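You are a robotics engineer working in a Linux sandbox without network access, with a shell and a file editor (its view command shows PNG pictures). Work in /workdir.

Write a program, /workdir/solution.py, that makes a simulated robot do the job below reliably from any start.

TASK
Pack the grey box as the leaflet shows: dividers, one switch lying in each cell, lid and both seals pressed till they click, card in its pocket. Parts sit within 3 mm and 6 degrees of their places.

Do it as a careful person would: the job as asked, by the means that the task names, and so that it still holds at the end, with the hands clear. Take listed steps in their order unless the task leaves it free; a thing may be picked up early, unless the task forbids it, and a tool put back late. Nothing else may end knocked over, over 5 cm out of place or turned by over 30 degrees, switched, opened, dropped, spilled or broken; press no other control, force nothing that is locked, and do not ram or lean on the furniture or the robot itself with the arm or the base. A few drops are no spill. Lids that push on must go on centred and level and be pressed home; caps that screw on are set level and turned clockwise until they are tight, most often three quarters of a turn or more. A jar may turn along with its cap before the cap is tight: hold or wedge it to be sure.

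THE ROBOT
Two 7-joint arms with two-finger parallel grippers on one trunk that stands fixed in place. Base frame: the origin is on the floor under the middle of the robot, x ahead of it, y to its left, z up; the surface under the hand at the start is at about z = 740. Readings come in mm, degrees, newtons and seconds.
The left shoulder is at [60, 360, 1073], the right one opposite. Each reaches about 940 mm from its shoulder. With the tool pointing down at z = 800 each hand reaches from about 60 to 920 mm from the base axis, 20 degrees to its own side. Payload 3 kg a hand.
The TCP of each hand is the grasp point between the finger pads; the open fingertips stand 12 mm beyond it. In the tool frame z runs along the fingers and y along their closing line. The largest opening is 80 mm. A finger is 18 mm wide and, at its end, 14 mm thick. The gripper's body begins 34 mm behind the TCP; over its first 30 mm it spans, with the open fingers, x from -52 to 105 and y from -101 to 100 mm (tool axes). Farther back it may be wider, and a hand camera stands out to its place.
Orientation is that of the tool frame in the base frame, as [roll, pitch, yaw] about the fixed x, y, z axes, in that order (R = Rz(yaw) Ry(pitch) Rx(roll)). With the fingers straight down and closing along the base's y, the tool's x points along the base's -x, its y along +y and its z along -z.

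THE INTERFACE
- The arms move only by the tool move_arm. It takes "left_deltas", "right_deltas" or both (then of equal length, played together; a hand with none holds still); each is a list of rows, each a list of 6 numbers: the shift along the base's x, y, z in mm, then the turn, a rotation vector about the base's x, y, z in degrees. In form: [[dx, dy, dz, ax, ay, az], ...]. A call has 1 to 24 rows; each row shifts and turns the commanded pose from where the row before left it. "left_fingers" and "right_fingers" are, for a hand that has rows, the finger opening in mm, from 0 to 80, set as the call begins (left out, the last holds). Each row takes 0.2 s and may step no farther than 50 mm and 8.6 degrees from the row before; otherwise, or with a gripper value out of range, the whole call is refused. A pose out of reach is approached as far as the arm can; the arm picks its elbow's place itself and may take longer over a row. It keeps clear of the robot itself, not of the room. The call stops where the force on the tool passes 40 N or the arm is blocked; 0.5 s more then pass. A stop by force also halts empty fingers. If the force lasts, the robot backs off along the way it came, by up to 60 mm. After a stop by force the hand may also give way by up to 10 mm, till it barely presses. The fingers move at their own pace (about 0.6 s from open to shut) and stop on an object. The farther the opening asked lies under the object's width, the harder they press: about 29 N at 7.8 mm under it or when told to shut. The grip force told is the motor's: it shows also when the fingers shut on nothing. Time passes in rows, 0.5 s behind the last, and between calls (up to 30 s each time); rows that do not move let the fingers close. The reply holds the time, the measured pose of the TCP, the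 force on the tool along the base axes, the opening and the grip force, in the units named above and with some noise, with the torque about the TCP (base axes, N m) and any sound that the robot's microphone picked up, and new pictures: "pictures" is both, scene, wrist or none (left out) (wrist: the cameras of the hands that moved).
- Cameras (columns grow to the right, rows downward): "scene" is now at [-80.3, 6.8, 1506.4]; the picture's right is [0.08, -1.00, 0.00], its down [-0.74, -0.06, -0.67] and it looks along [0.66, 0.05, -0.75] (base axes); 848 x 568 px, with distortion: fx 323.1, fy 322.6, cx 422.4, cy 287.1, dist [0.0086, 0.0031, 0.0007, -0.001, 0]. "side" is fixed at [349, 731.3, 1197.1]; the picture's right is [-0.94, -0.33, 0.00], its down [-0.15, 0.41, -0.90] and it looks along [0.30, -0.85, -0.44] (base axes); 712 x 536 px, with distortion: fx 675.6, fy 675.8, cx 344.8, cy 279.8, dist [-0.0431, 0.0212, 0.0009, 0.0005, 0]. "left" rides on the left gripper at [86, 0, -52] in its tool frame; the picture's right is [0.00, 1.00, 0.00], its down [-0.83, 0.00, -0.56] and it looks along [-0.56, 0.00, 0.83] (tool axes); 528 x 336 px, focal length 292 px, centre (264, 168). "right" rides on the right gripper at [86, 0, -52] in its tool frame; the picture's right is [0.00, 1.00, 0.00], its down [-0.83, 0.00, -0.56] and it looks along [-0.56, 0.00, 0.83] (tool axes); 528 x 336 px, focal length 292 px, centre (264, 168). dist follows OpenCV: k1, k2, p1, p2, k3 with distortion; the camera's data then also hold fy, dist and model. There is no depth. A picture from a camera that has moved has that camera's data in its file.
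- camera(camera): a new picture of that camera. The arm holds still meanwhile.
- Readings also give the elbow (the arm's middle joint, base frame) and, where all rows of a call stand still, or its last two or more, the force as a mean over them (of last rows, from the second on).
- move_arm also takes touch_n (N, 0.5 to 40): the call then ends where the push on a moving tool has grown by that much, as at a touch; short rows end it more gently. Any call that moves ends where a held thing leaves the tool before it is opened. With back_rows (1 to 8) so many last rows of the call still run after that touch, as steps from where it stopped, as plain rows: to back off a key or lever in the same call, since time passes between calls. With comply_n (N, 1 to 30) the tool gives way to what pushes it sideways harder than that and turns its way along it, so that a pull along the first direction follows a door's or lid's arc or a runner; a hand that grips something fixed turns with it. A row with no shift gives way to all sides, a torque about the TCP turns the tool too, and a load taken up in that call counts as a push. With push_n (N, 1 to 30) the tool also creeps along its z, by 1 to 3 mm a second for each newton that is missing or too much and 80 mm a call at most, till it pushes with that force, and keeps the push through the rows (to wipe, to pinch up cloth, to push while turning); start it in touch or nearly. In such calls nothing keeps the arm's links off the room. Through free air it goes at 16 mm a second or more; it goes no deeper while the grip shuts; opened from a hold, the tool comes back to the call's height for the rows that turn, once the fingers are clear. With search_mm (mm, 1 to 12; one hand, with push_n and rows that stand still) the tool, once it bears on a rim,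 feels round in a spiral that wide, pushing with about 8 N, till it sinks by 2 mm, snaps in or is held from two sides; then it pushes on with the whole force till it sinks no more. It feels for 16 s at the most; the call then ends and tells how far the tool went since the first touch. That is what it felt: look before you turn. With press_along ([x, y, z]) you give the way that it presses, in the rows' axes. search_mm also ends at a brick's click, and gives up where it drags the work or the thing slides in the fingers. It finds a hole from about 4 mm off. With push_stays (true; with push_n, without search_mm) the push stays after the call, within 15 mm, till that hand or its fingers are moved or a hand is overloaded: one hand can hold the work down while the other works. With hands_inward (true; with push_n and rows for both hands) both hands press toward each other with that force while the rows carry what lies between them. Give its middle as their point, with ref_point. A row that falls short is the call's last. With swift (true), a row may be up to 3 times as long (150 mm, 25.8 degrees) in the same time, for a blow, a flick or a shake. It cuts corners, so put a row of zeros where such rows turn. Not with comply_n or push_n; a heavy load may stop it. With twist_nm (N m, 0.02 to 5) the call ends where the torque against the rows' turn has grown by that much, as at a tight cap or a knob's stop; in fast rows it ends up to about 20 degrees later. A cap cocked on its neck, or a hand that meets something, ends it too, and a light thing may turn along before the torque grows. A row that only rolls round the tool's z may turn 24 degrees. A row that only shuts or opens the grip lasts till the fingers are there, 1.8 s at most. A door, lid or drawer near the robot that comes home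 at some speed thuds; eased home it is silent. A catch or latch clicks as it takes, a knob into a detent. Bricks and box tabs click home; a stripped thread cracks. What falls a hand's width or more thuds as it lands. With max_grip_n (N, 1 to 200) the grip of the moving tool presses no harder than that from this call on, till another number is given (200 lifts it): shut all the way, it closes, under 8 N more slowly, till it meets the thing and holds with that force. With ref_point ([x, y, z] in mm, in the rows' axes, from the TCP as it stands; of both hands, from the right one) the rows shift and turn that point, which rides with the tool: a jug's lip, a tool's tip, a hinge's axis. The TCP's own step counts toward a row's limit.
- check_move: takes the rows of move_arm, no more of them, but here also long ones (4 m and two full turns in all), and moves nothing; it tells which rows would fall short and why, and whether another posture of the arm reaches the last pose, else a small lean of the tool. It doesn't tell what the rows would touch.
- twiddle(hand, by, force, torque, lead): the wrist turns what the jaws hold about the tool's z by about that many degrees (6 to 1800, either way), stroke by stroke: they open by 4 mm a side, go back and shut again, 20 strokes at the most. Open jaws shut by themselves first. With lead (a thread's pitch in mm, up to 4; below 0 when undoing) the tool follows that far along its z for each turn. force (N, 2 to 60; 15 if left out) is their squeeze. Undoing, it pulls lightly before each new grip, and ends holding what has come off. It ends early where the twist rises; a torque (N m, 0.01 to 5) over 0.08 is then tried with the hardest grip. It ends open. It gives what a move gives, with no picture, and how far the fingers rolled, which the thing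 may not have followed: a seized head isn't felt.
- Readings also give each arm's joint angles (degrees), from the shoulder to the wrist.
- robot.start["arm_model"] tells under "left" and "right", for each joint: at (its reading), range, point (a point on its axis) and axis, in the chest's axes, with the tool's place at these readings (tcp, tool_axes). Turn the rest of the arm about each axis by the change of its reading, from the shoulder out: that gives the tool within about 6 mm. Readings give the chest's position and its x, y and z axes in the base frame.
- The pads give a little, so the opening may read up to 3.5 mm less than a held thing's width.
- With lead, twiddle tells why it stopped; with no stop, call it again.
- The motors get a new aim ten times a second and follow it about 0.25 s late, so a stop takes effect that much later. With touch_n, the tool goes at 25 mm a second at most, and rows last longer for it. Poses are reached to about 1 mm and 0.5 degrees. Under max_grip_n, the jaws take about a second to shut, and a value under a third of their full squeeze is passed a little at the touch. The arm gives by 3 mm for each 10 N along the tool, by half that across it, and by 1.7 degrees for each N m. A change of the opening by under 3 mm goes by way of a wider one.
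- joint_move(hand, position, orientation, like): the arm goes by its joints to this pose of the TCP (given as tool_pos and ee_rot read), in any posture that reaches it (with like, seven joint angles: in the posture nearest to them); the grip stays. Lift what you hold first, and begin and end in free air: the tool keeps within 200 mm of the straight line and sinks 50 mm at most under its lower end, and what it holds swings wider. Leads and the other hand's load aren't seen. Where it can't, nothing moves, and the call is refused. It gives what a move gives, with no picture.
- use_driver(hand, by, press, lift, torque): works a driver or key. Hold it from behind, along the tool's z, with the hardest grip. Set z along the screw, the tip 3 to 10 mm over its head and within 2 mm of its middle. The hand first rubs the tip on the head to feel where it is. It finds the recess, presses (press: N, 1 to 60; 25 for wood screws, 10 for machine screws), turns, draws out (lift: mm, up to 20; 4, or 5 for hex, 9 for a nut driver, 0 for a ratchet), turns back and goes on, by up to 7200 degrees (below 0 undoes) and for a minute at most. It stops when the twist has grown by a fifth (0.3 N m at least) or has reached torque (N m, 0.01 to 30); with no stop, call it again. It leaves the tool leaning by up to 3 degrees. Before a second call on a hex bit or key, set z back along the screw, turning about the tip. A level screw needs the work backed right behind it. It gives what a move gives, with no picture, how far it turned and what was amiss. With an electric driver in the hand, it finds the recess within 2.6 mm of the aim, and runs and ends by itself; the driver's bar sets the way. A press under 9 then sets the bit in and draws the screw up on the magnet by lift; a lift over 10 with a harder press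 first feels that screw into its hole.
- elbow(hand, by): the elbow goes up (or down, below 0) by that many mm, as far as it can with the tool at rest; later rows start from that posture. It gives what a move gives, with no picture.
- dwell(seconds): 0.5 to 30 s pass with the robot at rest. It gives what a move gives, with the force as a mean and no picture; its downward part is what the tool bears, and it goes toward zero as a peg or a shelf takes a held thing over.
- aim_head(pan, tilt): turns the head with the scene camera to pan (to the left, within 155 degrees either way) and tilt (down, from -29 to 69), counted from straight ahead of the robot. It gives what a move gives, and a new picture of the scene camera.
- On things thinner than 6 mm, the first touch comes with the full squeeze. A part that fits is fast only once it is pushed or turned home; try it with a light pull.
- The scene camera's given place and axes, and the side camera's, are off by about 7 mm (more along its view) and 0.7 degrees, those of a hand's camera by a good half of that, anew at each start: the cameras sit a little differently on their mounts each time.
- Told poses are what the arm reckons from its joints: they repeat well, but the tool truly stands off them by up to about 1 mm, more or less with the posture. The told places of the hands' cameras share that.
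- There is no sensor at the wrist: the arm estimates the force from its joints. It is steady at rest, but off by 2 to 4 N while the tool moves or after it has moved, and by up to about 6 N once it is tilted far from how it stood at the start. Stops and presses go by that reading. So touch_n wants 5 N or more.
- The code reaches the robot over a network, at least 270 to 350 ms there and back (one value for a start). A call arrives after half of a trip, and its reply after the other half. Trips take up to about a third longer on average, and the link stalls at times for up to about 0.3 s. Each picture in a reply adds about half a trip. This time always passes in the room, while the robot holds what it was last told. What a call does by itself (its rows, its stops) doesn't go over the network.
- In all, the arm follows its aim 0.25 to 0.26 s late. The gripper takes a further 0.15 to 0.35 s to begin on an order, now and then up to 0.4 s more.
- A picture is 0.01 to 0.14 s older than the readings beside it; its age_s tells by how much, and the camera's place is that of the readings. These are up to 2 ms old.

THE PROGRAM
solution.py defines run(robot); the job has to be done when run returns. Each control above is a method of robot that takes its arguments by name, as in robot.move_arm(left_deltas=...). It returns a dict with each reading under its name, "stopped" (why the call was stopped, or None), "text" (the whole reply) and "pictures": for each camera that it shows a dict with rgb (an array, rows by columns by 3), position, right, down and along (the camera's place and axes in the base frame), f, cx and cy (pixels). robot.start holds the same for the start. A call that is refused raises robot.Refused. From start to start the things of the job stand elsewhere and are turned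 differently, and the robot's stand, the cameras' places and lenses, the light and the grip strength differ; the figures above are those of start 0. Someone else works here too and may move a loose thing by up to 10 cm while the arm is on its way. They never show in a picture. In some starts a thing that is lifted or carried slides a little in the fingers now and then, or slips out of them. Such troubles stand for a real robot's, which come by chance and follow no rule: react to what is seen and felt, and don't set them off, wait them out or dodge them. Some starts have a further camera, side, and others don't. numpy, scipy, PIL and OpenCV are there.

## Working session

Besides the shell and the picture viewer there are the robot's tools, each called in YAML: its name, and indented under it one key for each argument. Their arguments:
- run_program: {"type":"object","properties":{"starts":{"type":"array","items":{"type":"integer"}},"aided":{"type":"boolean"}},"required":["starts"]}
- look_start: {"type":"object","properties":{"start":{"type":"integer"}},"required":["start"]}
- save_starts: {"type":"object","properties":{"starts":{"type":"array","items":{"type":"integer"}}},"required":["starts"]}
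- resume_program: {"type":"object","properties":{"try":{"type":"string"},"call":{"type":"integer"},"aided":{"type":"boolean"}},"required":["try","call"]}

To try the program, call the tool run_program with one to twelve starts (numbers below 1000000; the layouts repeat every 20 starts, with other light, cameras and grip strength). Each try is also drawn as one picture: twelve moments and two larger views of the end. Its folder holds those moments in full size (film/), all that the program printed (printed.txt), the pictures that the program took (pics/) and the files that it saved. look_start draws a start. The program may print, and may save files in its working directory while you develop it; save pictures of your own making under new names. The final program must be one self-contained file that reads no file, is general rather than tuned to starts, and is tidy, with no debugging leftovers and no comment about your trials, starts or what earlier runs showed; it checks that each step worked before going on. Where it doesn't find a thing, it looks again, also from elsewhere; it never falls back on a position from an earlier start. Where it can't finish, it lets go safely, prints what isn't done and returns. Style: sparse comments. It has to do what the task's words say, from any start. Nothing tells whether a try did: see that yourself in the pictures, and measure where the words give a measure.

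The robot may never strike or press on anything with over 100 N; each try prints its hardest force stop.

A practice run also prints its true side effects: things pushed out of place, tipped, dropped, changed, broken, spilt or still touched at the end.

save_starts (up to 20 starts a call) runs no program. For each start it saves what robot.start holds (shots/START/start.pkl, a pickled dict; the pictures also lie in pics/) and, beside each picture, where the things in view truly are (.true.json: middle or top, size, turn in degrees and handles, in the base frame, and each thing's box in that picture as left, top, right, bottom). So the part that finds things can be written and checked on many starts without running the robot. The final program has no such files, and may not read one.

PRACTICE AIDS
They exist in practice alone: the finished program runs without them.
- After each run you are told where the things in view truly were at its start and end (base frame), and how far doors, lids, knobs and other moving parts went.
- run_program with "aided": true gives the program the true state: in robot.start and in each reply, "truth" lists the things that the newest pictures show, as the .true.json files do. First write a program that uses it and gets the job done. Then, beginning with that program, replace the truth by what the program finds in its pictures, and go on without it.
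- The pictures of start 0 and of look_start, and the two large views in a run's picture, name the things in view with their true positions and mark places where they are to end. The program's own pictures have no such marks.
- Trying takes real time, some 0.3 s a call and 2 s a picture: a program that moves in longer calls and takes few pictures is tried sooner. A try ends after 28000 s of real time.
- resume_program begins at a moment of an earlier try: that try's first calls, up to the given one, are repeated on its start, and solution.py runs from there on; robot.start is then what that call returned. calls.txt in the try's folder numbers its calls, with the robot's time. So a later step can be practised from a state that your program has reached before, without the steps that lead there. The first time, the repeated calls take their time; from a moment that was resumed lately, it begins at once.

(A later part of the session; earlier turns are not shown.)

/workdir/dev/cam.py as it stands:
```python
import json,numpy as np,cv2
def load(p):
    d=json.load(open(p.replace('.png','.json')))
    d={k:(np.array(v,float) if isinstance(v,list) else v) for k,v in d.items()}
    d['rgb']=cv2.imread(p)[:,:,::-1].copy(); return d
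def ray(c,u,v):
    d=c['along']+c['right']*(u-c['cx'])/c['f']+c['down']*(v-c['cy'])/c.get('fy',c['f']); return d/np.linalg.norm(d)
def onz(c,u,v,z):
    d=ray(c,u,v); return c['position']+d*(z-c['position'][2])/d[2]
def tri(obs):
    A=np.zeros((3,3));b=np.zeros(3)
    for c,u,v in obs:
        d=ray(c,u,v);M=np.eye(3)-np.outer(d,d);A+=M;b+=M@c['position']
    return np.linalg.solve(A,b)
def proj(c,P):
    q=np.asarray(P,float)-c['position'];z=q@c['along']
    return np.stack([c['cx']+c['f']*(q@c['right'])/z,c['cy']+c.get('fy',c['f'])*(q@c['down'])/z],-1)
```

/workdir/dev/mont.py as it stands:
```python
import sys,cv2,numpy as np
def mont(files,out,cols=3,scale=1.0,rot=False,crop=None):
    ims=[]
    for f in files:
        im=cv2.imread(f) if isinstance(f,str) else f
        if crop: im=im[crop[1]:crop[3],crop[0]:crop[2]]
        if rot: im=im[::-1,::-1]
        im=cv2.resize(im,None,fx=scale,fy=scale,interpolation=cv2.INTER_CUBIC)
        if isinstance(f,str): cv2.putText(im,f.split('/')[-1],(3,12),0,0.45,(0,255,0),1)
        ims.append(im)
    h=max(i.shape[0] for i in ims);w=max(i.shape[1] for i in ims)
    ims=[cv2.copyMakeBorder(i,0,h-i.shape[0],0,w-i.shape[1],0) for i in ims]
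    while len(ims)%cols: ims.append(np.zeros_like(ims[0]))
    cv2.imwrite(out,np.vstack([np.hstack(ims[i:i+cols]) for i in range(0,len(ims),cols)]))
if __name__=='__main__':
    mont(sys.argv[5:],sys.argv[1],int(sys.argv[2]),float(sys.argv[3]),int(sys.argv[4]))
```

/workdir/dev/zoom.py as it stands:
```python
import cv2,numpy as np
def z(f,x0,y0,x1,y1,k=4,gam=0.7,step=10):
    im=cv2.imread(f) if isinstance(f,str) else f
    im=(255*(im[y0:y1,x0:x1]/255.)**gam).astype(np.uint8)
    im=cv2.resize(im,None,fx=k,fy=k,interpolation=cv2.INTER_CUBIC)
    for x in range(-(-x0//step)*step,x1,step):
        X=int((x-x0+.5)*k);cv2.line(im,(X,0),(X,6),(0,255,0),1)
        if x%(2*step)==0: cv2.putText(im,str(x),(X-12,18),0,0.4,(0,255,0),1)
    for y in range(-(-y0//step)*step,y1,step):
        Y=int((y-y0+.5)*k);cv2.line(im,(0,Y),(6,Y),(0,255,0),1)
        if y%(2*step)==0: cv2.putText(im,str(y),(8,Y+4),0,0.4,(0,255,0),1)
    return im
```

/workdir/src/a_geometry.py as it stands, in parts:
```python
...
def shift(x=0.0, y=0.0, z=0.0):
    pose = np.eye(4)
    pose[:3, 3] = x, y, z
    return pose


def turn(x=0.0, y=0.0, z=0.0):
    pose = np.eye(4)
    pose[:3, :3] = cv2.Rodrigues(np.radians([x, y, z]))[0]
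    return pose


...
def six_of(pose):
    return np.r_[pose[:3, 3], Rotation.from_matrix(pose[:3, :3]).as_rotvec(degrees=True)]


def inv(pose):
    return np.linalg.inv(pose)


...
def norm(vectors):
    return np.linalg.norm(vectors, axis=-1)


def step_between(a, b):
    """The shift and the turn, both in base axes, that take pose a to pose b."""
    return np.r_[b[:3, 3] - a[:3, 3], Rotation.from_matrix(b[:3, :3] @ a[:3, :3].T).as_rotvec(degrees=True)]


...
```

View /workdir/pics/a.png

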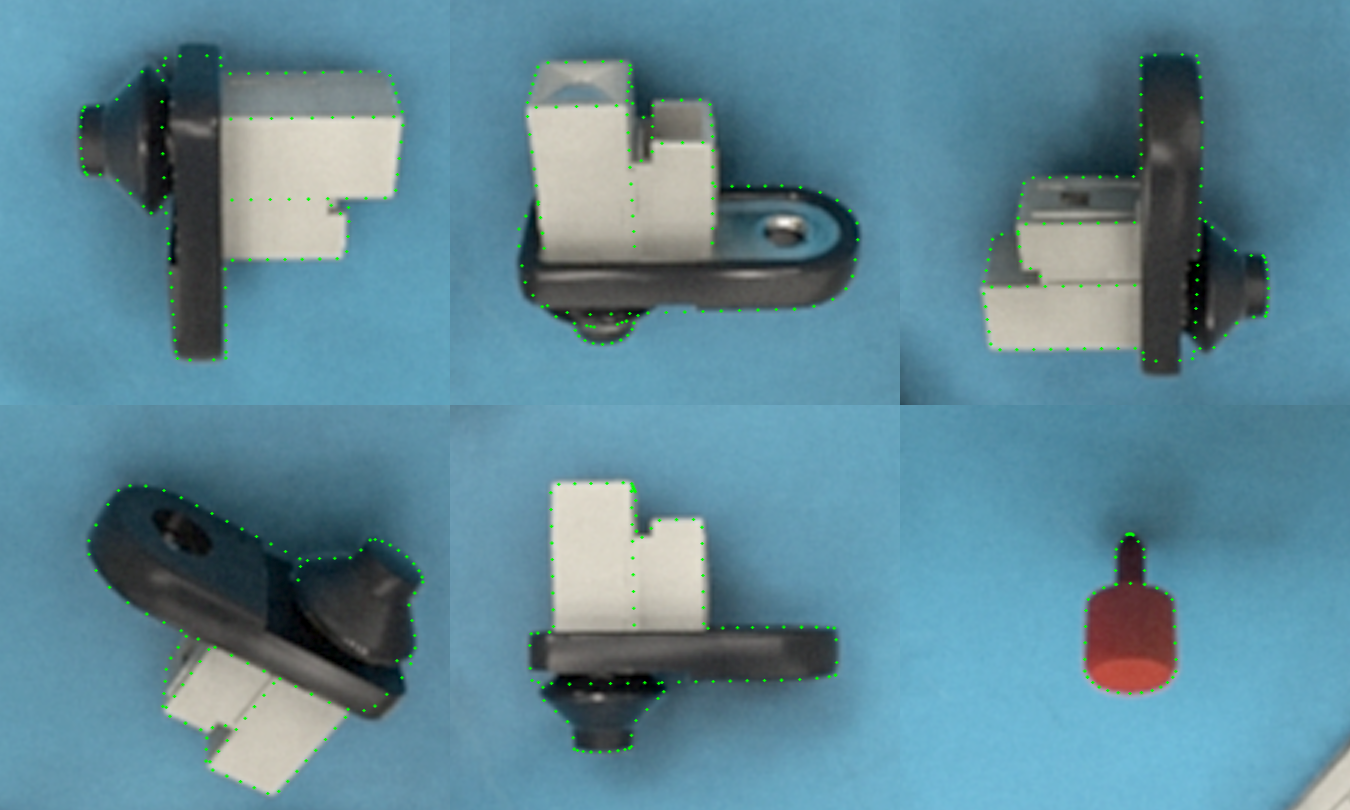

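```bash
cd /workdir/dev; python3 -c "
from zoom import *;from mont import mont
P='../runs/004_start14/pics/'
im=cv2.imread(P+'012_right.png')[::-1,::-1]
im=np.clip(im.astype(float)*1.9,0,255).astype(np.uint8)
cv2.imwrite('../pics/a.png',z(im,120,180,430,336,5,0.8))
"
```

```text
(no output)
```

View /workdir/pics/a.png

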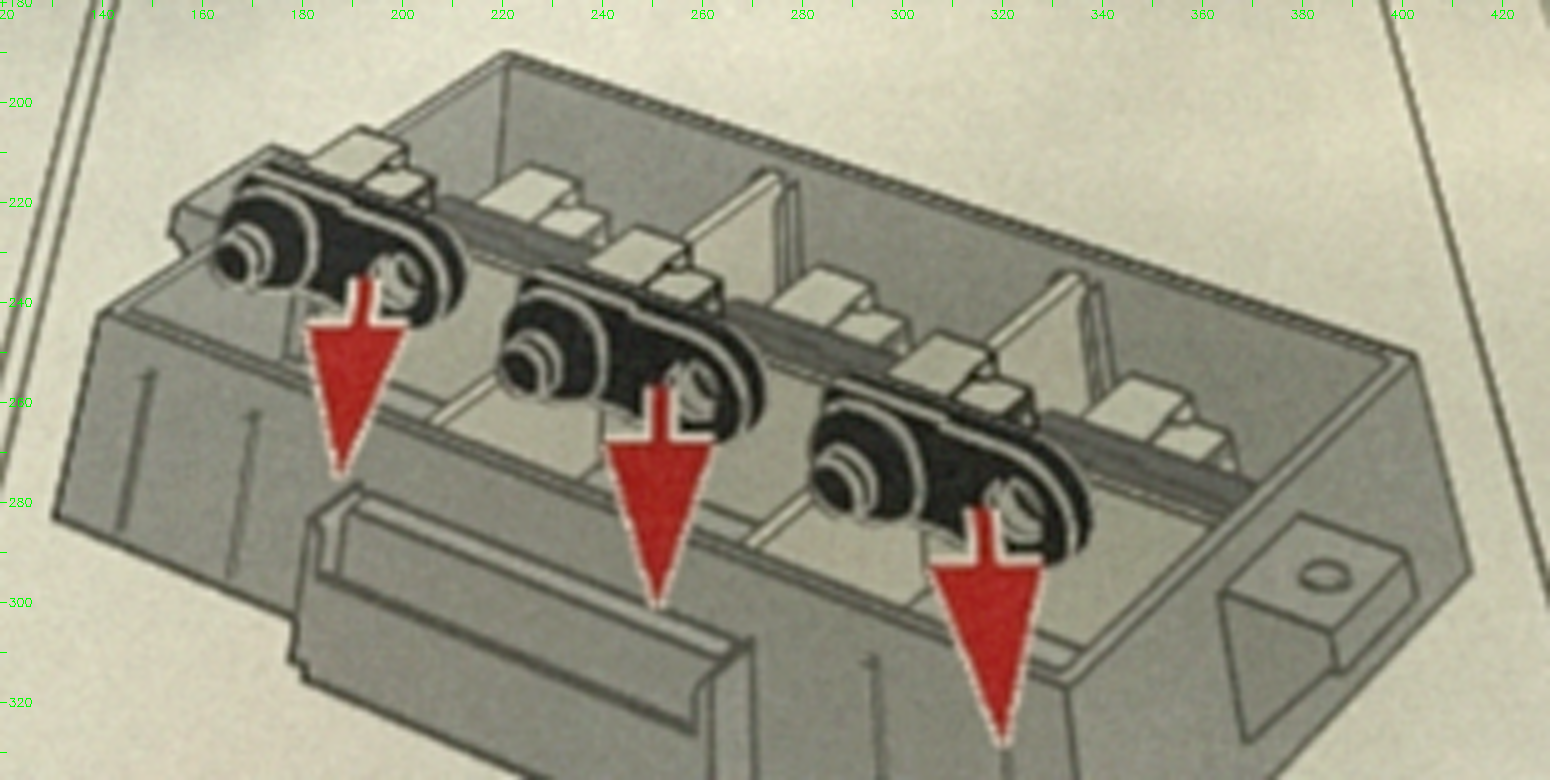

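```bash
cd /workdir/dev; python3 -c "
import numpy as np
np.set_printoptions(precision=2,suppress=True)
D=[((-98,58,40),(508,52)),((98,58,40),(1413,355)),((98,-58,40),(1066,688)),((-98,-58,40),(102,314)),((-98,-58,0),(53,517)),((98,58,0),(1472,571)),((110,0,33),(1325,576)),((118,-13,33),(1331,632)),((118,13,33),(1407,553)),((98,13,33),(1298,514)),((98,-13,33),(1220,593)),((-118,13,33),(272,146)),((-118,-13,33),(177,206))]
A=[];b=[]
for X,(u,v) in D:
    X=np.array(X,float);A+=[np.r_[X,1,0,0,0,0,-u*X],np.r_[0,0,0,0,X,1,-v*X]];b+=[u,v]
P=np.r_[np.linalg.lstsq(np.array(A),np.array(b),rcond=None)[0],1].reshape(3,4)
pr=lambda X:(P@np.r_[X,1])[:2]/(P@np.r_[X,1])[2]
print([ (pr(X)-u).round(1) for X,u in D])
def back(u,v,ax,val):
    M=np.array([P[0]-u*P[2],P[1]-v*P[2],np.r_[np.eye(3)[ax],-val]]);return np.linalg.solve(M[:,:3],-M[:,3])
for u in((536,166),(826,267),(1137,372)): print(back(*u,2,20.5)-[-20.1,21.2,0])
for u in((580,181),(870,283),(1190,392)): print(back(*u,2,20.5)-[-7.5,21.2,0])
for u in((362,127),(644,227),(941,333)): print(back(*u,1,-28.25+21.2)-[-20.1,21.2,0])
print('div',back(772,172,1,54.5),back(1075,272,1,54.5))
print('pocket',back(318,575,1,-70),back(693,730,1,-70),back(310,516,1,-70),back(713,678,1,-70),back(752,640,1,-58),back(360,485,1,-58),back(290,660,1,-70),back(305,680,1,-70),back(345,507,1,-64.3),back(367,497,1,-58))
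"
```

```text
[array([-0.8,  0.7]), array([1.3, 1.2]), array([0.9, 1.1]), array([-0.2, -1.7]), array([-0.1,  2.2]), array([ 0.4, -2. ]), array([-0.3,  0.2]), array([-0.4,  0.3]), array([0.1, 0.7]), array([-0.7,  0.3]), array([-1.2, -2.2]), array([-0.6,  0.6]), array([ 1.6, -1.4])]
[-64.4   29.89  20.5 ]
[-0.15 29.91 20.5 ]
[63.12 30.84 20.5 ]
[-67.01  29.99  20.5 ]
[-3.29 29.72 20.5 ]
[61.17 30.42 20.5 ]
[-64.08 -28.25  60.16]
[  1.06 -28.25  59.96]
[ 64.6  -28.25  59.62]
div [-33.78  54.5   35.34] [31.37 54.5  35.94]
pocket [-36.17 -70.    18.14] [ 36.5  -70.    18.23] [-39.34 -70.    27.41] [ 40.2  -70.    27.75] [ 39.18 -58.    27.38] [-38.66 -58.    27.07] [-39.21 -70.     2.85] [-35.9  -70.     0.78] [-36.67 -64.3   27.02] [-36.97 -58.    25.47]
```

```bash
cd /workdir; df -h . | tail -1; cat > dev/base1.py <<'EOF'
import pickle
np.set_printoptions(precision=2, suppress=True, linewidth=200)
DOWN = turn(y=180)
def tool(x, y, z, heading=0): return shift(x, y, z) @ turn(z=heading) @ DOWN
class Bot:
    def __init__(s, robot):
        s.r = robot; s.last = dict(robot.start)
    def pose(s, h):
        T = shift(*s.last[h + '_tool_pos']); T[:3, :3] = Rotation.from_euler('xyz', s.last[h + '_ee_rot'], degrees=True).as_matrix(); return T
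    def go(s, h, T, fingers=None, step=45, tag='', hold=0, **kw):
        d = step_between(s.pose(h), T) if np.ndim(T) == 2 else np.array(T, float)
        n = int(max(1, np.ceil(norm(d[:3]) / step), np.ceil(norm(d[3:]) / 8)))
        rows = [list(d / n)] * n + [[0] * 6] * hold
        if fingers is not None: kw[h + '_fingers'] = fingers
        while rows:
            out = s.r.move_arm(**{h + '_deltas': rows[:24]}, **kw); rows = rows[24:]
            s.last.update(out)
            if out['stopped']: break
        extra = {k: v for k, v in out.items() if k not in s.r.start and k != 'truth'}
        print(tag, h, out[h + '_tool_pos'], 'err', step_between(T, s.pose(h)) if np.ndim(T) == 2 else '', 'F', out[h + '_wrist_force'], 'open', out[h + '_opening'], out[h + '_grip_force'], out['stopped'], extra)
        return out
    def look(s, h, *names):
        o = s.r.camera(camera=h); c = o['pictures'][h]
        C = np.eye(4); C[:3] = np.array([c['right'], c['down'], c['along'], c['position']]).T
        print('   cam in tool', six_of(inv(s.pose(h)) @ C))
        for t in o.get('truth', []):
            if any(n in t['name'] for n in names) and norm(np.array(t['centre']) - s.pose(h)[:3, 3]) < 130: print('   ', t['name'], t['centre'], t.get('yaw'), t.get('tilt'), t.get('foot_top_z'))
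        return o
EOF
cat src/a_geometry.py dev/base1.py > solution.py; cat >> solution.py <<'EOF'
def run(robot):
    b = Bot(robot); h = 'right'
    print(robot.check_move(right_deltas=[[0, 0, -100, 0, 0, -100], [0, 0, 0, 0, 0, -40], [400, 0, 0, 0, 0, 0]]))
    print(robot.check_move(right_deltas=[[0, 0, -100, 0, 0, 10]]))
    b.go('left', tool(450, 400, 1000))
    b.look(h)
    b.go(h, tool(369, -98 + 18, 830, 90), fingers=16); b.look(h)
    b.go(h, tool(369, -98 + 18, 773, 90), step=15); b.look(h)
    b.go(h, [0] * 6, fingers=0, tag='grip'); b.look(h, 'short')
    b.go(h, tool(369, -98 + 18, 840, 90), step=15); b.look(h, 'short')
    b.go(h, tool(506 + 18, 7 - 32.2, 840, 0)); b.look(h, 'short')
    b.go(h, tool(506 + 18, 7 - 32.2, 813, 0), step=10); b.look(h, 'short')
    b.go(h, tool(506 + 18, 7 - 32.2, 771, 0), step=4, touch_n=8, tag='insert'); b.look(h, 'short', 'grey')
    b.go(h, [0] * 6, tag='still', hold=2)
    b.go(h, [0, 0, -1, 0, 0, 0], tag='1 down', hold=2)
    b.go(h, [0, 0, -1, 0, 0, 0], tag='1 down', hold=2)
    b.go(h, [0, 0, 2, 0, 0, 0], tag='2 up', hold=2)
    b.go(h, [0] * 6, fingers=14, tag='open')
    b.go(h, tool(506 + 18, 7 - 32.2, 850, 0), step=15); b.look(h, 'short', 'grey')
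    b.go(h, tool(450, -350, 950, 0))
    h = 'left'
    S = shift(546.6, 179.5, 740) @ turn(z=59.5)
    b.go(h, S @ tool(14.5, -6, 90), fingers=20); b.look(h, 'switch')
    b.go(h, S @ tool(14.5, -6, 24), step=15); b.look(h)
    b.go(h, [0] * 6, fingers=0, tag='grip'); b.look(h, 'switch')
    b.go(h, S @ tool(14.5, -6, 90), step=15); b.look(h, 'switch')
    B = shift(505.5, 6.5, 740) @ turn(z=-90)
    b.go(h, B @ tool(-40, 0, 90)); b.look(h, 'switch')
    b.go(h, B @ tool(-40, 0, 27), step=4, touch_n=6); b.look(h, 'switch')
    b.go(h, [0] * 6, fingers=12, tag='open')
    b.go(h, B @ tool(-40, 0, 70)); b.look(h, 'switch', 'grey')
    b.go(h, B @ tool(-60, -38, 70), fingers=0); b.look(h, 'grey')
    for z in (50, 46, 42, 38, 34, 30, 26, 22):
        b.go(h, B @ tool(-60, -39, z), step=3, touch_n=8); b.look(h, 'grey')
EOF
```

```text
/dev/vda        252G  1.5G   80G   2% /
```

run_program:
  starts: [14]
  aided: true

```text
start 14: the program ran to its end; ended at 77 s after 59 calls; force stops 0; side effects: pk box is still touched; picture: runs/005_start14/film.png
truly, at the start (base frame, mm): grey returnable box middle [500.0, 6.0, 760.0], turned -90.0 degrees; short divider middle [369.0, -98.0, 759.0], turned -90.0 degrees; short divider middle [335.0, -98.0, 759.0], turned -90.0 degrees; long divider middle [403.0, -98.0, 759.0], turned -90.0 degrees; finished switch middle [462.0, 239.0, 751.0], turned 124.0 degrees; finished switch middle [323.0, 33.0, 751.0], turned 122.0 degrees; finished switch middle [463.0, 164.0, 751.0], turned 175.0 degrees; finished switch middle [729.0, 248.0, 751.0], turned 27.0 degrees; finished switch middle [610.0, 284.0, 751.0], turned 146.0 degrees; finished switch middle [547.0, 179.0, 751.0], turned 59.0 degrees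; pink kanban card middle [300.0, -98.0, 768.0], turned -90.0 degrees; yellow box lid middle [326.0, 203.0, 753.0], turned 92.0 degrees; red push seal middle [590.0, -14.0, 752.0], turned 28.0 degrees; red push seal middle [658.0, 32.0, 752.0], turned -73.0 degrees; white glide track middle [538.0, 373.0, 759.0], turned -90.0 degrees; leaflet middle [809.0, -32.0, 873.0], turned -96.0 degrees
truly, at the end (base frame, mm): grey returnable box middle [499.0, 7.0, 760.0], turned -89.0 degrees; short divider middle [506.0, -25.0, 760.0], turned -180.0 degrees; short divider middle [335.0, -98.0, 759.0], turned -90.0 degrees; long divider middle [403.0, -98.0, 759.0], turned -90.0 degrees; finished switch middle [462.0, 239.0, 751.0], turned 124.0 degrees; finished switch middle [323.0, 33.0, 751.0], turned 122.0 degrees; finished switch middle [463.0, 164.0, 751.0], turned 175.0 degrees; finished switch middle [729.0, 248.0, 751.0], turned 27.0 degrees; finished switch middle [610.0, 284.0, 751.0], turned 146.0 degrees; finished switch middle [510.0, 61.0, 755.0], turned -90.0 degrees; pink kanban card middle [300.0, -98.0, 768.0], turned -90.0 degrees; yellow box lid middle [326.0, 203.0, 753.0], turned 92.0 degrees; red push seal middle [590.0, -14.0, 752.0], turned 28.0 degrees; red push seal middle [658.0, 32.0, 752.0], turned -73.0 degrees; second cover tip middle [540.0, -414.0, 758.0], slid to 0.0 (shut 0.0, open 4.0); black switch cover middle [554.0, -416.0, 748.0], turned -9.0 degrees
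truly, parts that move: second cover tip slides from 0 (shut) to 4 (open) mm: 0 at the start, 0 to 0 on the way, 0 at the end
6.77 -26.81  87.04]
    grey returnable box [500.0, 6.0, 760.0] -90.0 0 [740.0, 780.0]
 left [466.0, 66.9, 781.6] err [-0.5  0.4 -0.4 -0.1  0.  -0. ] F [-0.5, 0.0, -0.3] open 0.0 33.8 None {"left joints allow a turn about the tool's z of": [200.0, -220.0]}
   cam in tool [ 86.61   0.6  -52.45 -26.8  -26.79  87.06]
    grey returnable box [500.0, 6.0, 760.0] -90.0 0 [740.0, 780.0]
 left [467.1, 65.8, 778.3] err [ 0.6 -0.7  0.3  0.   0.  -0. ] F [-0.5, 0.0, 0.4] open 0.0 34.0 None {"left joints allow a turn about the tool's z of": [200.0, -220.0]}
   cam in tool [ 87.     0.4  -51.8  -26.87 -26.88  87.03]
    grey returnable box [500.0, 6.0, 760.0] -90.0 0 [740.0, 780.0]
 left [466.1, 66.9, 773.7] err [-0.4  0.4 -0.3  0.   0.  -0. ] F [-0.5, 0.1, 0.3] open 0.0 34.3 None {"left joints allow a turn about the tool's z of": [200.0, -220.0]}
   cam in tool [ 86.9    0.4  -52.   -26.85 -26.88  87.04]
    grey returnable box [500.0, 6.0, 760.0] -90.0 0 [740.0, 780.0]
 left [467.0, 67.1, 771.3] err [ 0.5  0.6  1.3 -0.1 -0.   0.1] F [1.4, 0.4, 4.2] open 0.0 34.0 None {"left joints allow a turn about the tool's z of": [200.0, -220.0]}
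   cam in tool [ 86.91   0.55 -51.75 -26.75 -26.93  87.07]
    grey returnable box [500.0, 6.0, 760.0] -90.0 0 [740.0, 780.0]
 left [467.0, 66.5, 769.4] err [ 0.5  0.   3.4 -0.1 -0.   0.1] F [0.7, 0.2, -0.4] open 0.0 33.7 stopped in row 2 (left hand): the force on the tool changed by as much as was asked; the commanded pose now lies on the row's line, as far along as the tool got {"left joints allow a turn about the tool's z of": [200.0, -220.0], 'stopped in row 2 (left hand)': "the force on the tool changed by as much as was asked; the commanded pose now lies on the row's line, as far along as the tool got"}
   cam in tool [ 87.01   0.75 -51.95 -26.73 -26.87  87.09]
    grey returnable box [500.0, 7.0, 760.0] -90.0 0 [740.0, 780.0]
 left [467.4, 66.5, 767.9] err [ 0.9  0.   5.9  0.  -0.   0.2] F [1.0, 0.0, 0.3] open 0.0 33.9 stopped in row 3 (left hand): the force on the tool changed by as much as was asked; the commanded pose now lies on the row's line, as far along as the tool got {"left joints allow a turn about the tool's z of": [200.0, -220.0], 'stopped in row 3 (left hand)': "the force on the tool changed by as much as was asked; the commanded pose now lies on the row's line, as far along as the tool got"}
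   cam in tool [ 86.6    0.5  -52.   -26.83 -26.87  87.05]
    grey returnable box [499.0, 7.0, 760.0] -89.0 0 [740.0, 780.0]
```

```bash
cd /workdir; sed -e 's/{"[a-z]* joints allow a turn about the tool.s z of": //' runs/005_start14/printed.txt | grep -v "335.0, -98\|462.0, 239\|463.0, 164\|610.0, 284" | head -68 | cut -c1-900; F=($(ls runs/005_start14/pics/*.png | tail -n +5)); python3 dev/mont.py pics/a.png 3 1 1 ${F[@]:2:6} ${F[@]:8:1} ${F[@]:11:5}
```

```text
 left [448.9, 399.1, 999.6] err [-1.1 -0.9 -0.4 -0.2 -0.2 -0. ] F [0.3, 0.5, -0.2] open 80.0 0.1 None [250.0, -130.0]}
   cam in tool [ 86.5    1.2  -52.4  -26.77 -26.81  87.04]
 right [367.6, -79.4, 830.2] err [-1.4  0.6  0.2  0.2 -0.1  0.1] F [-0.3, -0.5, 2.2] open 16.2 0.1 None [170.0, -210.0]}
   cam in tool [ 85.72  -0.44 -52.1  -26.88 -26.81  87.27]
 right [369.8, -80.0, 772.1] err [ 0.8  0.  -0.9 -0.3 -0.1 -0.1] F [-1.3, 0.1, 2.1] open 16.2 0.1 None [210.0, -210.0]}
   cam in tool [ 85.48  -0.24 -52.65 -26.82 -26.69  87.1 ]
grip right [369.7, -79.9, 772.3] err  F [-1.3, -0.2, 1.2] open 2.3 44.1 None {'left_mean force': [-0.43, 1.62, 0.45], 'right_mean force': [-1.31, -0.04, 1.36], "right joints allow a turn about the tool's z of": [210.0, -210.0]}
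   cam in tool [ 85.58  -0.34 -52.55 -26.82 -26.7   87.11]
    short divider [369.0, -98.0, 759.0] -90.0 0 [743.0, 775.0]
 right [369.1, -80.0, 840.0] err [ 0.1  0.   0.   0.2  0.2 -0.1] F [-1.5, -0.8, -0.1] open 2.3 44.0 None [170.0, -200.0]}
   cam in tool [ 85.42  -0.47 -52.6  -26.81 -26.69  87.09]
    short divider [368.0, -98.0, 826.0] -90.0 0 [810.0, 843.0]
 right [524.2, -24.9, 840.4] err [0.2 0.3 0.4 0.1 0.  0.3] F [-0.8, -1.2, 1.0] open 2.3 44.0 None [120.0, -280.0]}
   cam in tool [ 85.99   1.44 -51.9  -26.59 -26.82  87.08]
    short divider [506.0, -25.0, 826.0] -180.0 0 [810.0, 842.0]
 right [523.3, -25.2, 813.3] err [-0.7  0.   0.3  0.   0.  -0.2] F [-0.6, 0.6, 1.8] open 2.3 43.3 None [120.0, -280.0]}
   cam in tool [ 85.7    0.8  -52.2  -26.73 -26.73  87.09]
    short divider [506.0, -26.0, 799.0] 180.0 0 [783.0, 816.0]
insert right [524.5, -24.8, 773.7] err [ 0.5  0.4  2.7  0.   0.1 -0.1] F [-2.3, -1.1, 1.8] open 2.3 44.3 stopped in row 11 (right hand): the force on the tool changed by as much as was asked; the commanded pose now lies on the row's line, as far along as the tool got [120.0, -280.0], 'stopped in row 11 (right hand)': "the force on the tool changed by as much as was asked; the commanded pose now lies on the row's line, as far along as the tool got"}
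   cam in tool [ 86.19   0.45 -52.65 -26.71 -26.76  87.13]
    grey returnable box [500.0, 6.0, 760.0] -90.0 0 [740.0, 780.0]
    short divider [506.0, -25.0, 760.0] 180.0 0 [744.0, 776.0]
still right [524.5, -24.8, 773.7] err  F [-2.0, -0.8, 1.8] open 2.3 44.4 None {'left_mean force': [-1.48, 1.15, -1.27], 'right_mean force': [-1.93, -0.87, 1.73], "right joints allow a turn about the tool's z of": [120.0, -280.0]}
1 down right [524.6, -24.9, 773.5] err  F [-1.7, -0.5, 3.5] open 2.3 44.3 None {'left_mean force': [-1.66, 1.09, -1.17], 'right_mean force': [-1.99, -0.59, 3.37], "right joints allow a turn about the tool's z of": [120.0, -280.0]}
1 down right [524.6, -24.8, 773.5] err  F [-2.5, -0.9, 6.2] open 2.3 43.5 None {'left_mean force': [-1.84, 1.13, -1.31], 'right_mean force': [-2.54, -0.76, 6.3], "right joints allow a turn about the tool's z of": [120.0, -280.0]}
2 up right [524.4, -24.9, 773.7] err  F [-2.3, -0.4, 1.9] open 2.3 43.4 None {'left_mean force': [-1.75, 1.17, -1.3], 'right_mean force': [-2.02, -0.36, 1.95], "right joints allow a turn about the tool's z of": [120.0, -280.0]}
open right [524.4, -24.9, 773.7] err  F [-2.4, 0.1, 1.2] open 14.2 0.1 None {'left_mean force': [-1.8, 1.05, -1.27], 'right_mean force': [-2.48, 0.03, 1.28], "right joints allow a turn about the tool's z of": [120.0, -280.0]}
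 right [523.9, -25.6, 849.9] err [-0.1 -0.4 -0.1  0.1  0.   0.4] F [-1.2, -0.5, 1.4] open 14.2 0.0 None [120.0, -280.0]}
   cam in tool [ 86.2    0.89 -52.3  -26.64 -26.8   87.15]
    grey returnable box [500.0, 6.0, 760.0] -90.0 0 [740.0, 780.0]
    short divider [506.0, -25.0, 760.0] 180.0 0 [744.0, 776.0]
 right [449.8, -348.9, 949.2] err [-0.2  1.1 -0.8 -0.1  0.2  0. ] F [-1.3, 0.8, 1.3] open 14.2 0.1 None [120.0, -250.0]}
 left [558.9, 189.0, 830.7] err [-0.23  0.05  0.7   0.41  0.11  0.4 ] F [-1.1, 0.0, 0.9] open 20.3 0.1 None [330.0, -80.0]}
   cam in tool [ 85.83   0.64 -51.95 -26.69 -26.87  87.23]
    finished switch [547.0, 179.0, 751.0] 59.0 0 [740.0, 762.0]
 left [558.4, 189.0, 764.0] err [-0.73  0.05  0.   -0.19 -0.12 -0.4 ] F [-0.7, -0.3, -0.3] open 20.3 0.1 None [330.0, -80.0]}
   cam in tool [ 85.48  -0.24 -51.35 -26.81 -26.71  87.03]
grip left [558.4, 189.4, 763.9] err  F [-0.6, -0.3, -0.3] open 7.0 44.4 None {'left_mean force': [-0.59, -0.12, -0.41], 'right_mean force': [-0.98, -0.48, 1.35], "left joints allow a turn about the tool's z of": [330.0, -80.0]}
   cam in tool [ 85.82  -0.3  -51.85 -26.78 -26.74  87.11]
    finished switch [546.0, 180.0, 751.0] 60.0 1 [740.0, 763.0]
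 left [558.9, 188.9, 830.2] err [-0.23 -0.05  0.2  -0.19 -0.12 -0.3 ] F [-0.5, 0.5, -1.0] open 7.0 44.2 None [330.0, -80.0]}
   cam in tool [ 85.74  -0.24 -51.85 -26.79 -26.77  87.12]
    finished switch [547.0, 179.0, 818.0] 60.0 1 [806.0, 829.0]
 left [505.8, 46.6, 830.1] err [ 0.3  0.1  0.1 -0.2 -0.1  0.6] F [-0.7, 0.4, 0.8] open 7.0 43.7 None [190.0, -210.0]}
   cam in tool [ 86.62   0.7  -51.9  -26.71 -26.81  87.22]
    finished switch [512.0, 61.0, 817.0] -89.0 0 [806.0, 829.0]
 left [505.5, 46.2, 767.9] err [ 0.  -0.3  0.9 -0.1  0.  -0.5] F [-0.3, -0.2, 0.4] open 7.0 43.9 stopped in row 16 (left hand): the force on the tool changed by as much as was asked; the commanded pose now lies on the row's line, as far along as the tool got [200.0, -210.0], 'stopped in row 16 (left hand)': "the force on the tool changed by as much as was asked; the commanded pose now lies on the row's line, as far along as the tool got"}
   cam in tool [ 87.02   0.34 -51.95 -26.8  -26.79  87.05]
    finished switch [511.0, 61.0, 755.0] -90.0 0 [744.0, 767.0]
open left [505.5, 46.2, 767.9] err  F [-0.3, 0.0, 0.1] open 11.9 0.1 None {'left_mean force': [-0.43, 0.11, 0.13], 'right_mean force': [-1.36, -0.69, 1.45], "left joints allow a turn about the tool's z of": [200.0, -210.0]}
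 left [505.8, 47.2, 809.8] err [ 0.3  0.7 -0.2  0.4  0.   0.1] F [-0.9, -0.2, -0.2] open 11.9 0.0 None [190.0, -210.0]}
   cam in tool [ 86.76   0.55 -52.   -26.69 -26.89  87.1 ]
    grey returnable box [500.0, 6.0, 760.0] -90.0 0 [740.0, 780.0]
    finished switch [511.0, 61.0, 755.0] -90.0 0 [744.0, 766.0]
 left [467.5, 65.9, 810.0] err [ 0.  -0.6  0.  -0.1  0.  -0. ] F [-0.9, 0.0, -0.3] open 0.0 33.8 None [200.0, -210.0]}
   cam in tool [ 86.81   0.4  -52.35 -26.78 -26.8   87.03]
    grey returnable box [500.0, 6.0, 760.0] -90.0 0 [740.0, 780.0]
 left [466.6, 66.4, 790.3] err [ 0.1 -0.1  0.3  0.   0.  -0. ] F [0.6, 0.9, -0.5] open 0.0 34.5 None [200.0, -220.0]}
   cam in tool [ 87.     0.4  -51.6  -26.87 -26.88  87.04]
    grey returnable box [500.0, 6.0, 760.0] -90.0 0 [740.0, 780.0]
 left [466.9, 66.7, 785.6] err [ 0.4  0.2 -0.4 -0.1  0.  -0. ] F [-0.3, -0.2, -0.7] open 0.0 33.7 None [200.0, -220.0]}
   cam in tool [ 86.81   0.4  -51.75 -26.77 -26.81  87.04]
    grey returnable box [500.0, 6.0, 760.0] -90.0 0 [740.0, 780.0]
 left [466.0, 66.9, 781.6] err [-0.5  0.4 -0.4 -0.1  0.  -0. ] F [-0.5, 0.0, -0.3] open 0.0 33.8 None [200.0, -220.0]}
   cam in tool [ 86.61   0.6  -52.45 -26.8  -26.79  87.06]
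    grey returnable box [500.0, 6.0, 760.0] -90.0 0 [740.0, 780.0]
 left [467.1, 65.8, 778.3] err [ 0.6 -0.7  0.3  0.   0.  -0. ] F [-0.5, 0.0, 0.4] open 0.0 34.0 None [200.0, -220.0]}
   cam in tool [ 87.     0.4  -51.8  -26.87 -26.88  87.03]
```

View /workdir/pics/a.png

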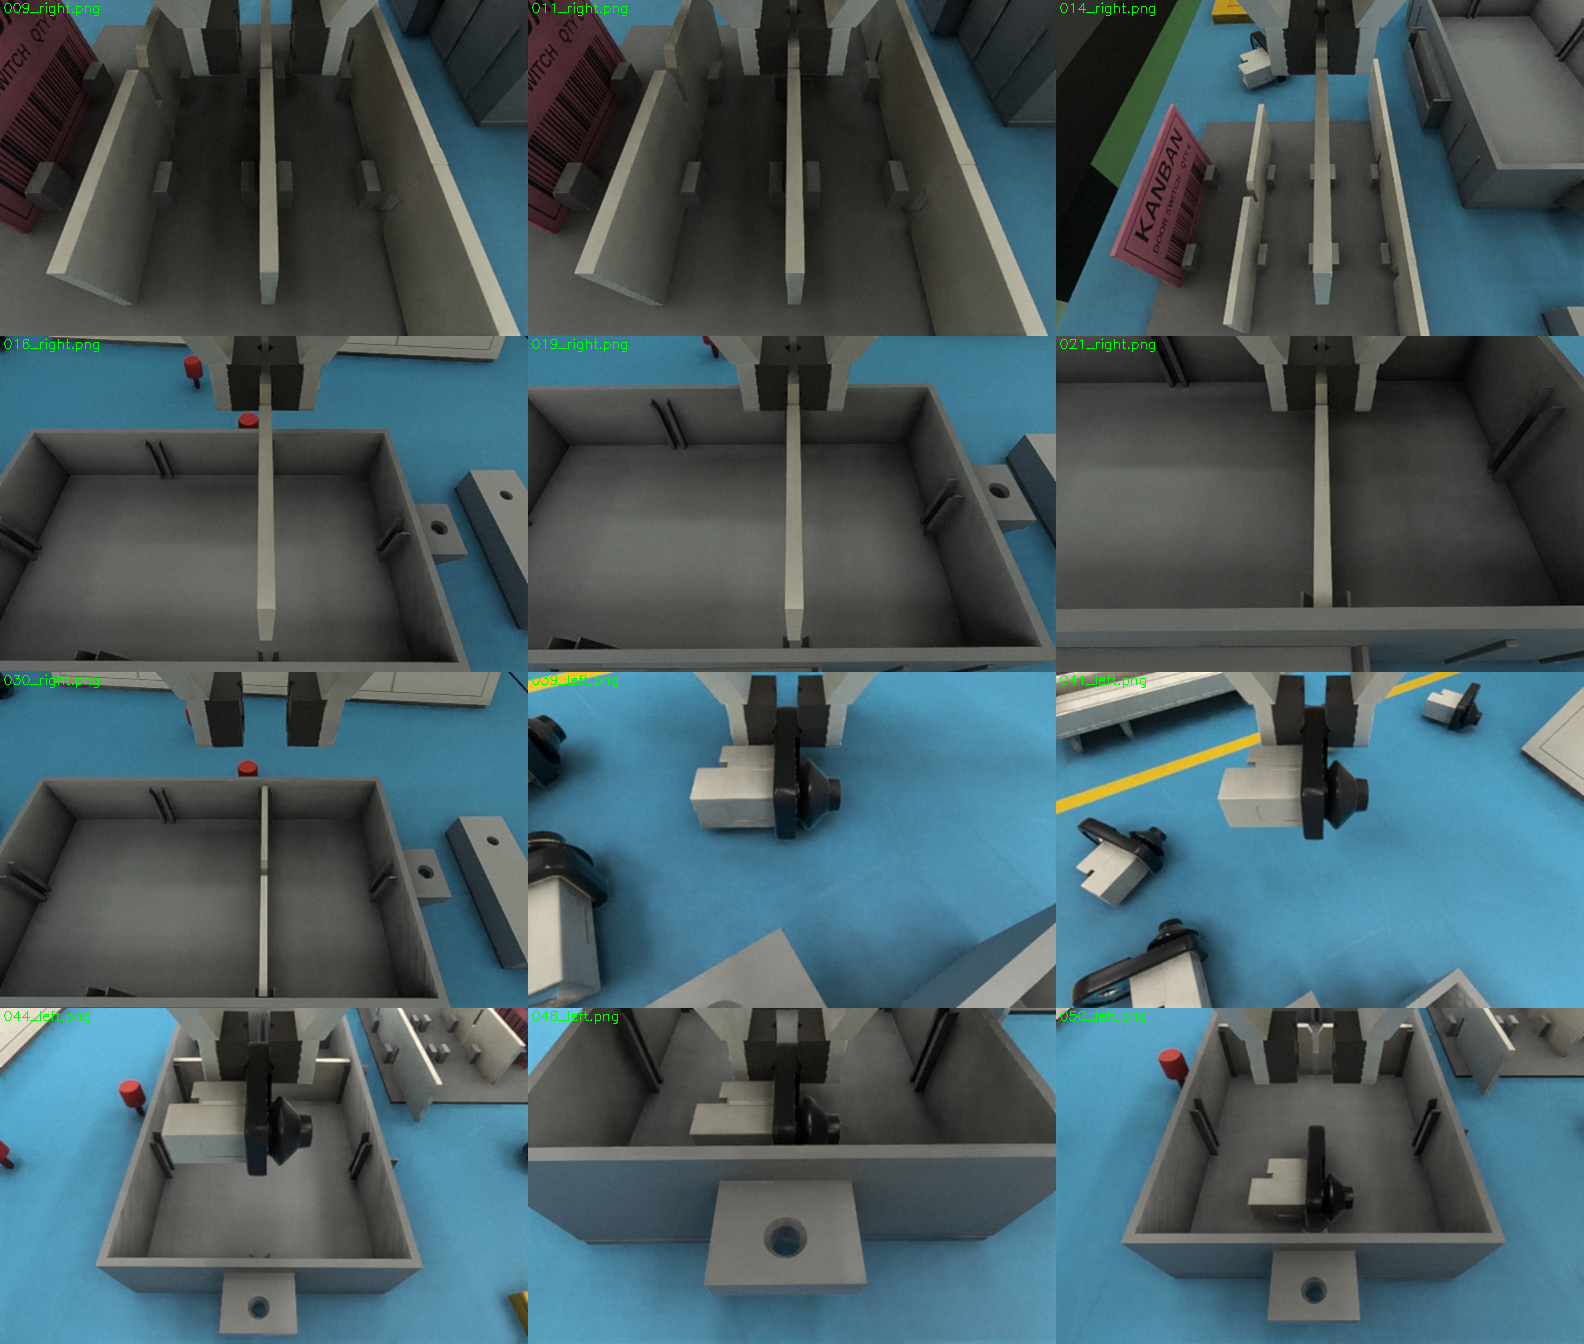

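```bash
cd /workdir; head -c 1500 runs/005_start14/printed.txt; echo
cat > dev/logger.py <<'EOF'


# ---- development only
import pickle, time, traceback
np.set_printoptions(precision=2, suppress=True, linewidth=220)
LOG = []
class Logged:
    def __init__(self, robot):
        self._r = robot; self.start = robot.start; self.Refused = robot.Refused
        self._keep('start', {}, robot.start)
    def _keep(self, name, kw, out):
        o = dict(out)
        o['pictures'] = {k: {**v, 'rgb': cv2.imencode('.png', v['rgb'])[1]} for k, v in (out.get('pictures') or {}).items()}
        for k, v in (out.get('pictures') or {}).items(): v['call'] = len(LOG)
        LOG.append((name, kw, o))
    def __getattr__(self, name):
        def call(**kw):
            out = getattr(self._r, name)(**kw); self._keep(name, kw, out); return out
        return call
FITS = []
_run = run
def run(robot):
    t = time.process_time()
    try:
        _run(Logged(robot))
    except Exception:
        print(traceback.format_exc())
    finally:
        pickle.dump((LOG, FITS), open('log.pkl', 'wb'))
        print('cpu %.0f s, calls %d' % (time.process_time() - t, len(LOG)))
EOF
cat src/a_geometry.py dev/base1.py > solution.py; cat >> solution.py <<'EOF'
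def run(robot):
    b = Bot(robot)
    t = [t for t in robot.start['truth'] if 'grey ret' in t['name']][0]
    B = shift(*t['centre'][:2], 740) @ turn(z=t['yaw']) @ shift(0, 6)
    for h, s in (('right', 1), ('left', -1)):
        o = 'left' if s > 0 else 'right'
        b.go(o, tool(450, 420 * s, 1000))
        for hd in (-30, 0, 45, 90, 135):
            for back, side, z in ((-20, 0, 130), (10, 30, 90), (-70, -40, 200))[:3 if hd in (0, 90) else 1]:
                b.go(h, B @ turn(z=90 + s * hd) @ tool(back, side, z), hold=1, pictures='wrist')
        for f in (60, 40, 20, 0):
            b.go(h, [0] * 6, fingers=f, pictures='wrist')
        b.go(h, B @ turn(z=90) @ tool(0, 0, 110), fingers=80, hold=1, pictures='wrist')
        for d in ((0, 0), (0.5, 0), (0.5, 0), (0, 0), (-0.5, 0), (0, 0.5), (0, -0.5), (2, 2), (-2, -2)):
            b.go(h, [*d, 0, 0, 0, 0], pictures='wrist')
        b.go(h, [0] * 6, hold=10, pictures='wrist')
        b.go(h, [0, 0, -20, 0, 0, 0], step=3, pictures='wrist')
        b.go(h, [0, 0, 100, 0, 0, 0])
    print(' ' * 4000)
EOF
cat dev/logger.py >> solution.py
```

```text
{'stopped': None, 'text': 'right hand would fall short: row 3 (row 3: joint 7 at its end (1 is at the shoulder); short by 319.0 mm and 0.0 degrees; no clear posture reaches the last pose from here)', 'right hand would fall short': 'row 3 (row 3: joint 7 at its end (1 is at the shoulder); short by 319.0 mm and 0.0 degrees; no clear posture reaches the last pose from here)', 'truth': [{'name': 'grey returnable box', 'centre': [500.0, 6.0, 760.0], 'size': [236.0, 128.0, 40.0], 'yaw': -90.0, 'tilt': 0, 'foot_top_z': [740.0, 780.0]}, {'name': 'short divider', 'centre': [369.0, -98.0, 759.0], 'size': [109.0, 3.0, 32.0], 'yaw': -90.0, 'tilt': 0, 'foot_top_z': [743.0, 775.0]}, {'name':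 'short divider', 'centre': [335.0, -98.0, 759.0], 'size': [109.0, 3.0, 32.0], 'yaw': -90.0, 'tilt': 0, 'foot_top_z': [743.0, 775.0]}, {'name': 'long divider', 'centre': [403.0, -98.0, 759.0], 'size': [189.0, 3.0, 32.0], 'yaw': -90.0, 'tilt': 0, 'foot_top_z': [743.0, 775.0]}, {'name': 'finished switch', 'centre': [462.0, 239.0, 751.0], 'size': [49.0, 43.0, 22.0], 'yaw': 124.0, 'tilt': 0, 'foot_top_z': [740.0, 762.0]}, {'name': 'finished switch', 'centre': [323.0, 33.0, 751.0], 'size': [49.0, 43.0, 22.0], 'yaw': 122.0, 'tilt': 0, 'foot_top_z': [740.0, 762.0]}, {'name': 'finished switch', 'centre': [463.0, 164.0, 751.0], 'size': [49.0, 43.0, 22.0], 'yaw': 175.0, 'tilt': 0, 'foot_top_z': [740.0, 762.0]}, {'name': 'finished switch', 'centre': [729.0, 248.0, 751.0], 'size': [49.0, 43.0, 22.0], 'yaw': 27.0, '
```

run_program:
  starts: [9]
  aided: true

```text
start 9: the program ran to its end; ended at 108 s after 54 calls; force stops 0; side effects: none; picture: runs/006_start9/film.png
truly, at the start (base frame, mm): grey returnable box middle [714.0, -46.0, 760.0], turned -90.0 degrees; short divider middle [569.0, -148.0, 759.0], turned -90.0 degrees; short divider middle [535.0, -148.0, 759.0], turned -90.0 degrees; long divider middle [603.0, -148.0, 759.0], turned -90.0 degrees; finished switch middle [664.0, 241.0, 751.0], turned -6.0 degrees; finished switch middle [833.0, 119.0, 751.0], turned 20.0 degrees; finished switch middle [825.0, 193.0, 751.0], turned 25.0 degrees; finished switch middle [739.0, 224.0, 751.0], turned 33.0 degrees; finished switch middle [732.0, 153.0, 751.0], turned -2.0 degrees; finished switch middle [827.0, -17.0, 751.0], turned -85.0 degrees; pink kanban card middle [500.0, -148.0, 768.0], turned -90.0 degrees; yellow box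 lid middle [544.0, 126.0, 753.0], turned -89.0 degrees; red push seal middle [522.0, -291.0, 752.0], turned -174.0 degrees; red push seal middle [857.0, -75.0, 752.0], turned 116.0 degrees; white glide track middle [738.0, 323.0, 759.0], turned -90.0 degrees; small yellow bin middle [588.0, 328.0, 761.0], turned 3.0 degrees
truly, at the end (base frame, mm): grey returnable box middle [714.0, -46.0, 760.0], turned -90.0 degrees; short divider middle [569.0, -148.0, 759.0], turned -90.0 degrees; short divider middle [535.0, -148.0, 759.0], turned -90.0 degrees; long divider middle [603.0, -148.0, 759.0], turned -90.0 degrees; finished switch middle [664.0, 241.0, 751.0], turned -6.0 degrees; finished switch middle [833.0, 119.0, 751.0], turned 20.0 degrees; finished switch middle [825.0, 193.0, 751.0], turned 25.0 degrees; finished switch middle [739.0, 224.0, 751.0], turned 33.0 degrees; finished switch middle [732.0, 153.0, 751.0], turned -2.0 degrees; finished switch middle [827.0, -17.0, 751.0], turned -85.0 degrees; pink kanban card middle [500.0, -148.0, 768.0], turned -90.0 degrees; yellow box lid middle [544.0, 126.0, 753.0], turned -89.0 degrees; red push seal middle [522.0, -291.0, 752.0], turned -174.0 degrees; red push seal middle [857.0, -75.0, 752.0], turned 116.0 degrees; leaflet middle [994.0, -66.0, 873.0], turned -85.0 degrees; second cover tip middle [740.0, -464.0, 758.0], slid to 0.0 (shut 0.0, open 4.0)
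truly, parts that move: second cover tip slides from 0 (shut) to 4 (open) mm: 0 at the start, 0 to 0 on the way, 0 at the end
                                                                                                                                                                                                                                                                                                                                                                                                                                                                                                                                                                                                                                                                                                                                                                                                                                                                                                                                                                                                                                                                                                                                                                                                                                                                                                                                                                                                                                                                                                                                                                                                                                                                                                                                                                                                                                                                                                                                                                                                                                                                                                                                                                                                                                                                                                                                                                  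                                                                                                                                                                                                               
cpu 1 s, calls 55
```

```bash
cd /workdir; ls -la runs/006*
```

```text
total 14504
drwxr-xr-x 4 agent agent     4096 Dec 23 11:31 .
drwxr-xr-x 7 agent agent     4096 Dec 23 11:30 ..
-rw-r--r-- 1 agent agent     1017 Jan  1  1970 calls.txt
drwxr-xr-x 2 agent agent     4096 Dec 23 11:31 film
-rw-r--r-- 1 agent agent  1377291 Jan  1  1970 film.png
-rw-r--r-- 1 agent agent 13419491 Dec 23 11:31 log.pkl
drwxr-xr-x 2 agent agent     4096 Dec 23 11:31 pics
-rw-r--r-- 1 agent agent    13410 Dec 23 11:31 printed.txt
-rw-r--r-- 1 agent agent     9430 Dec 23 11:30 solution.py
```

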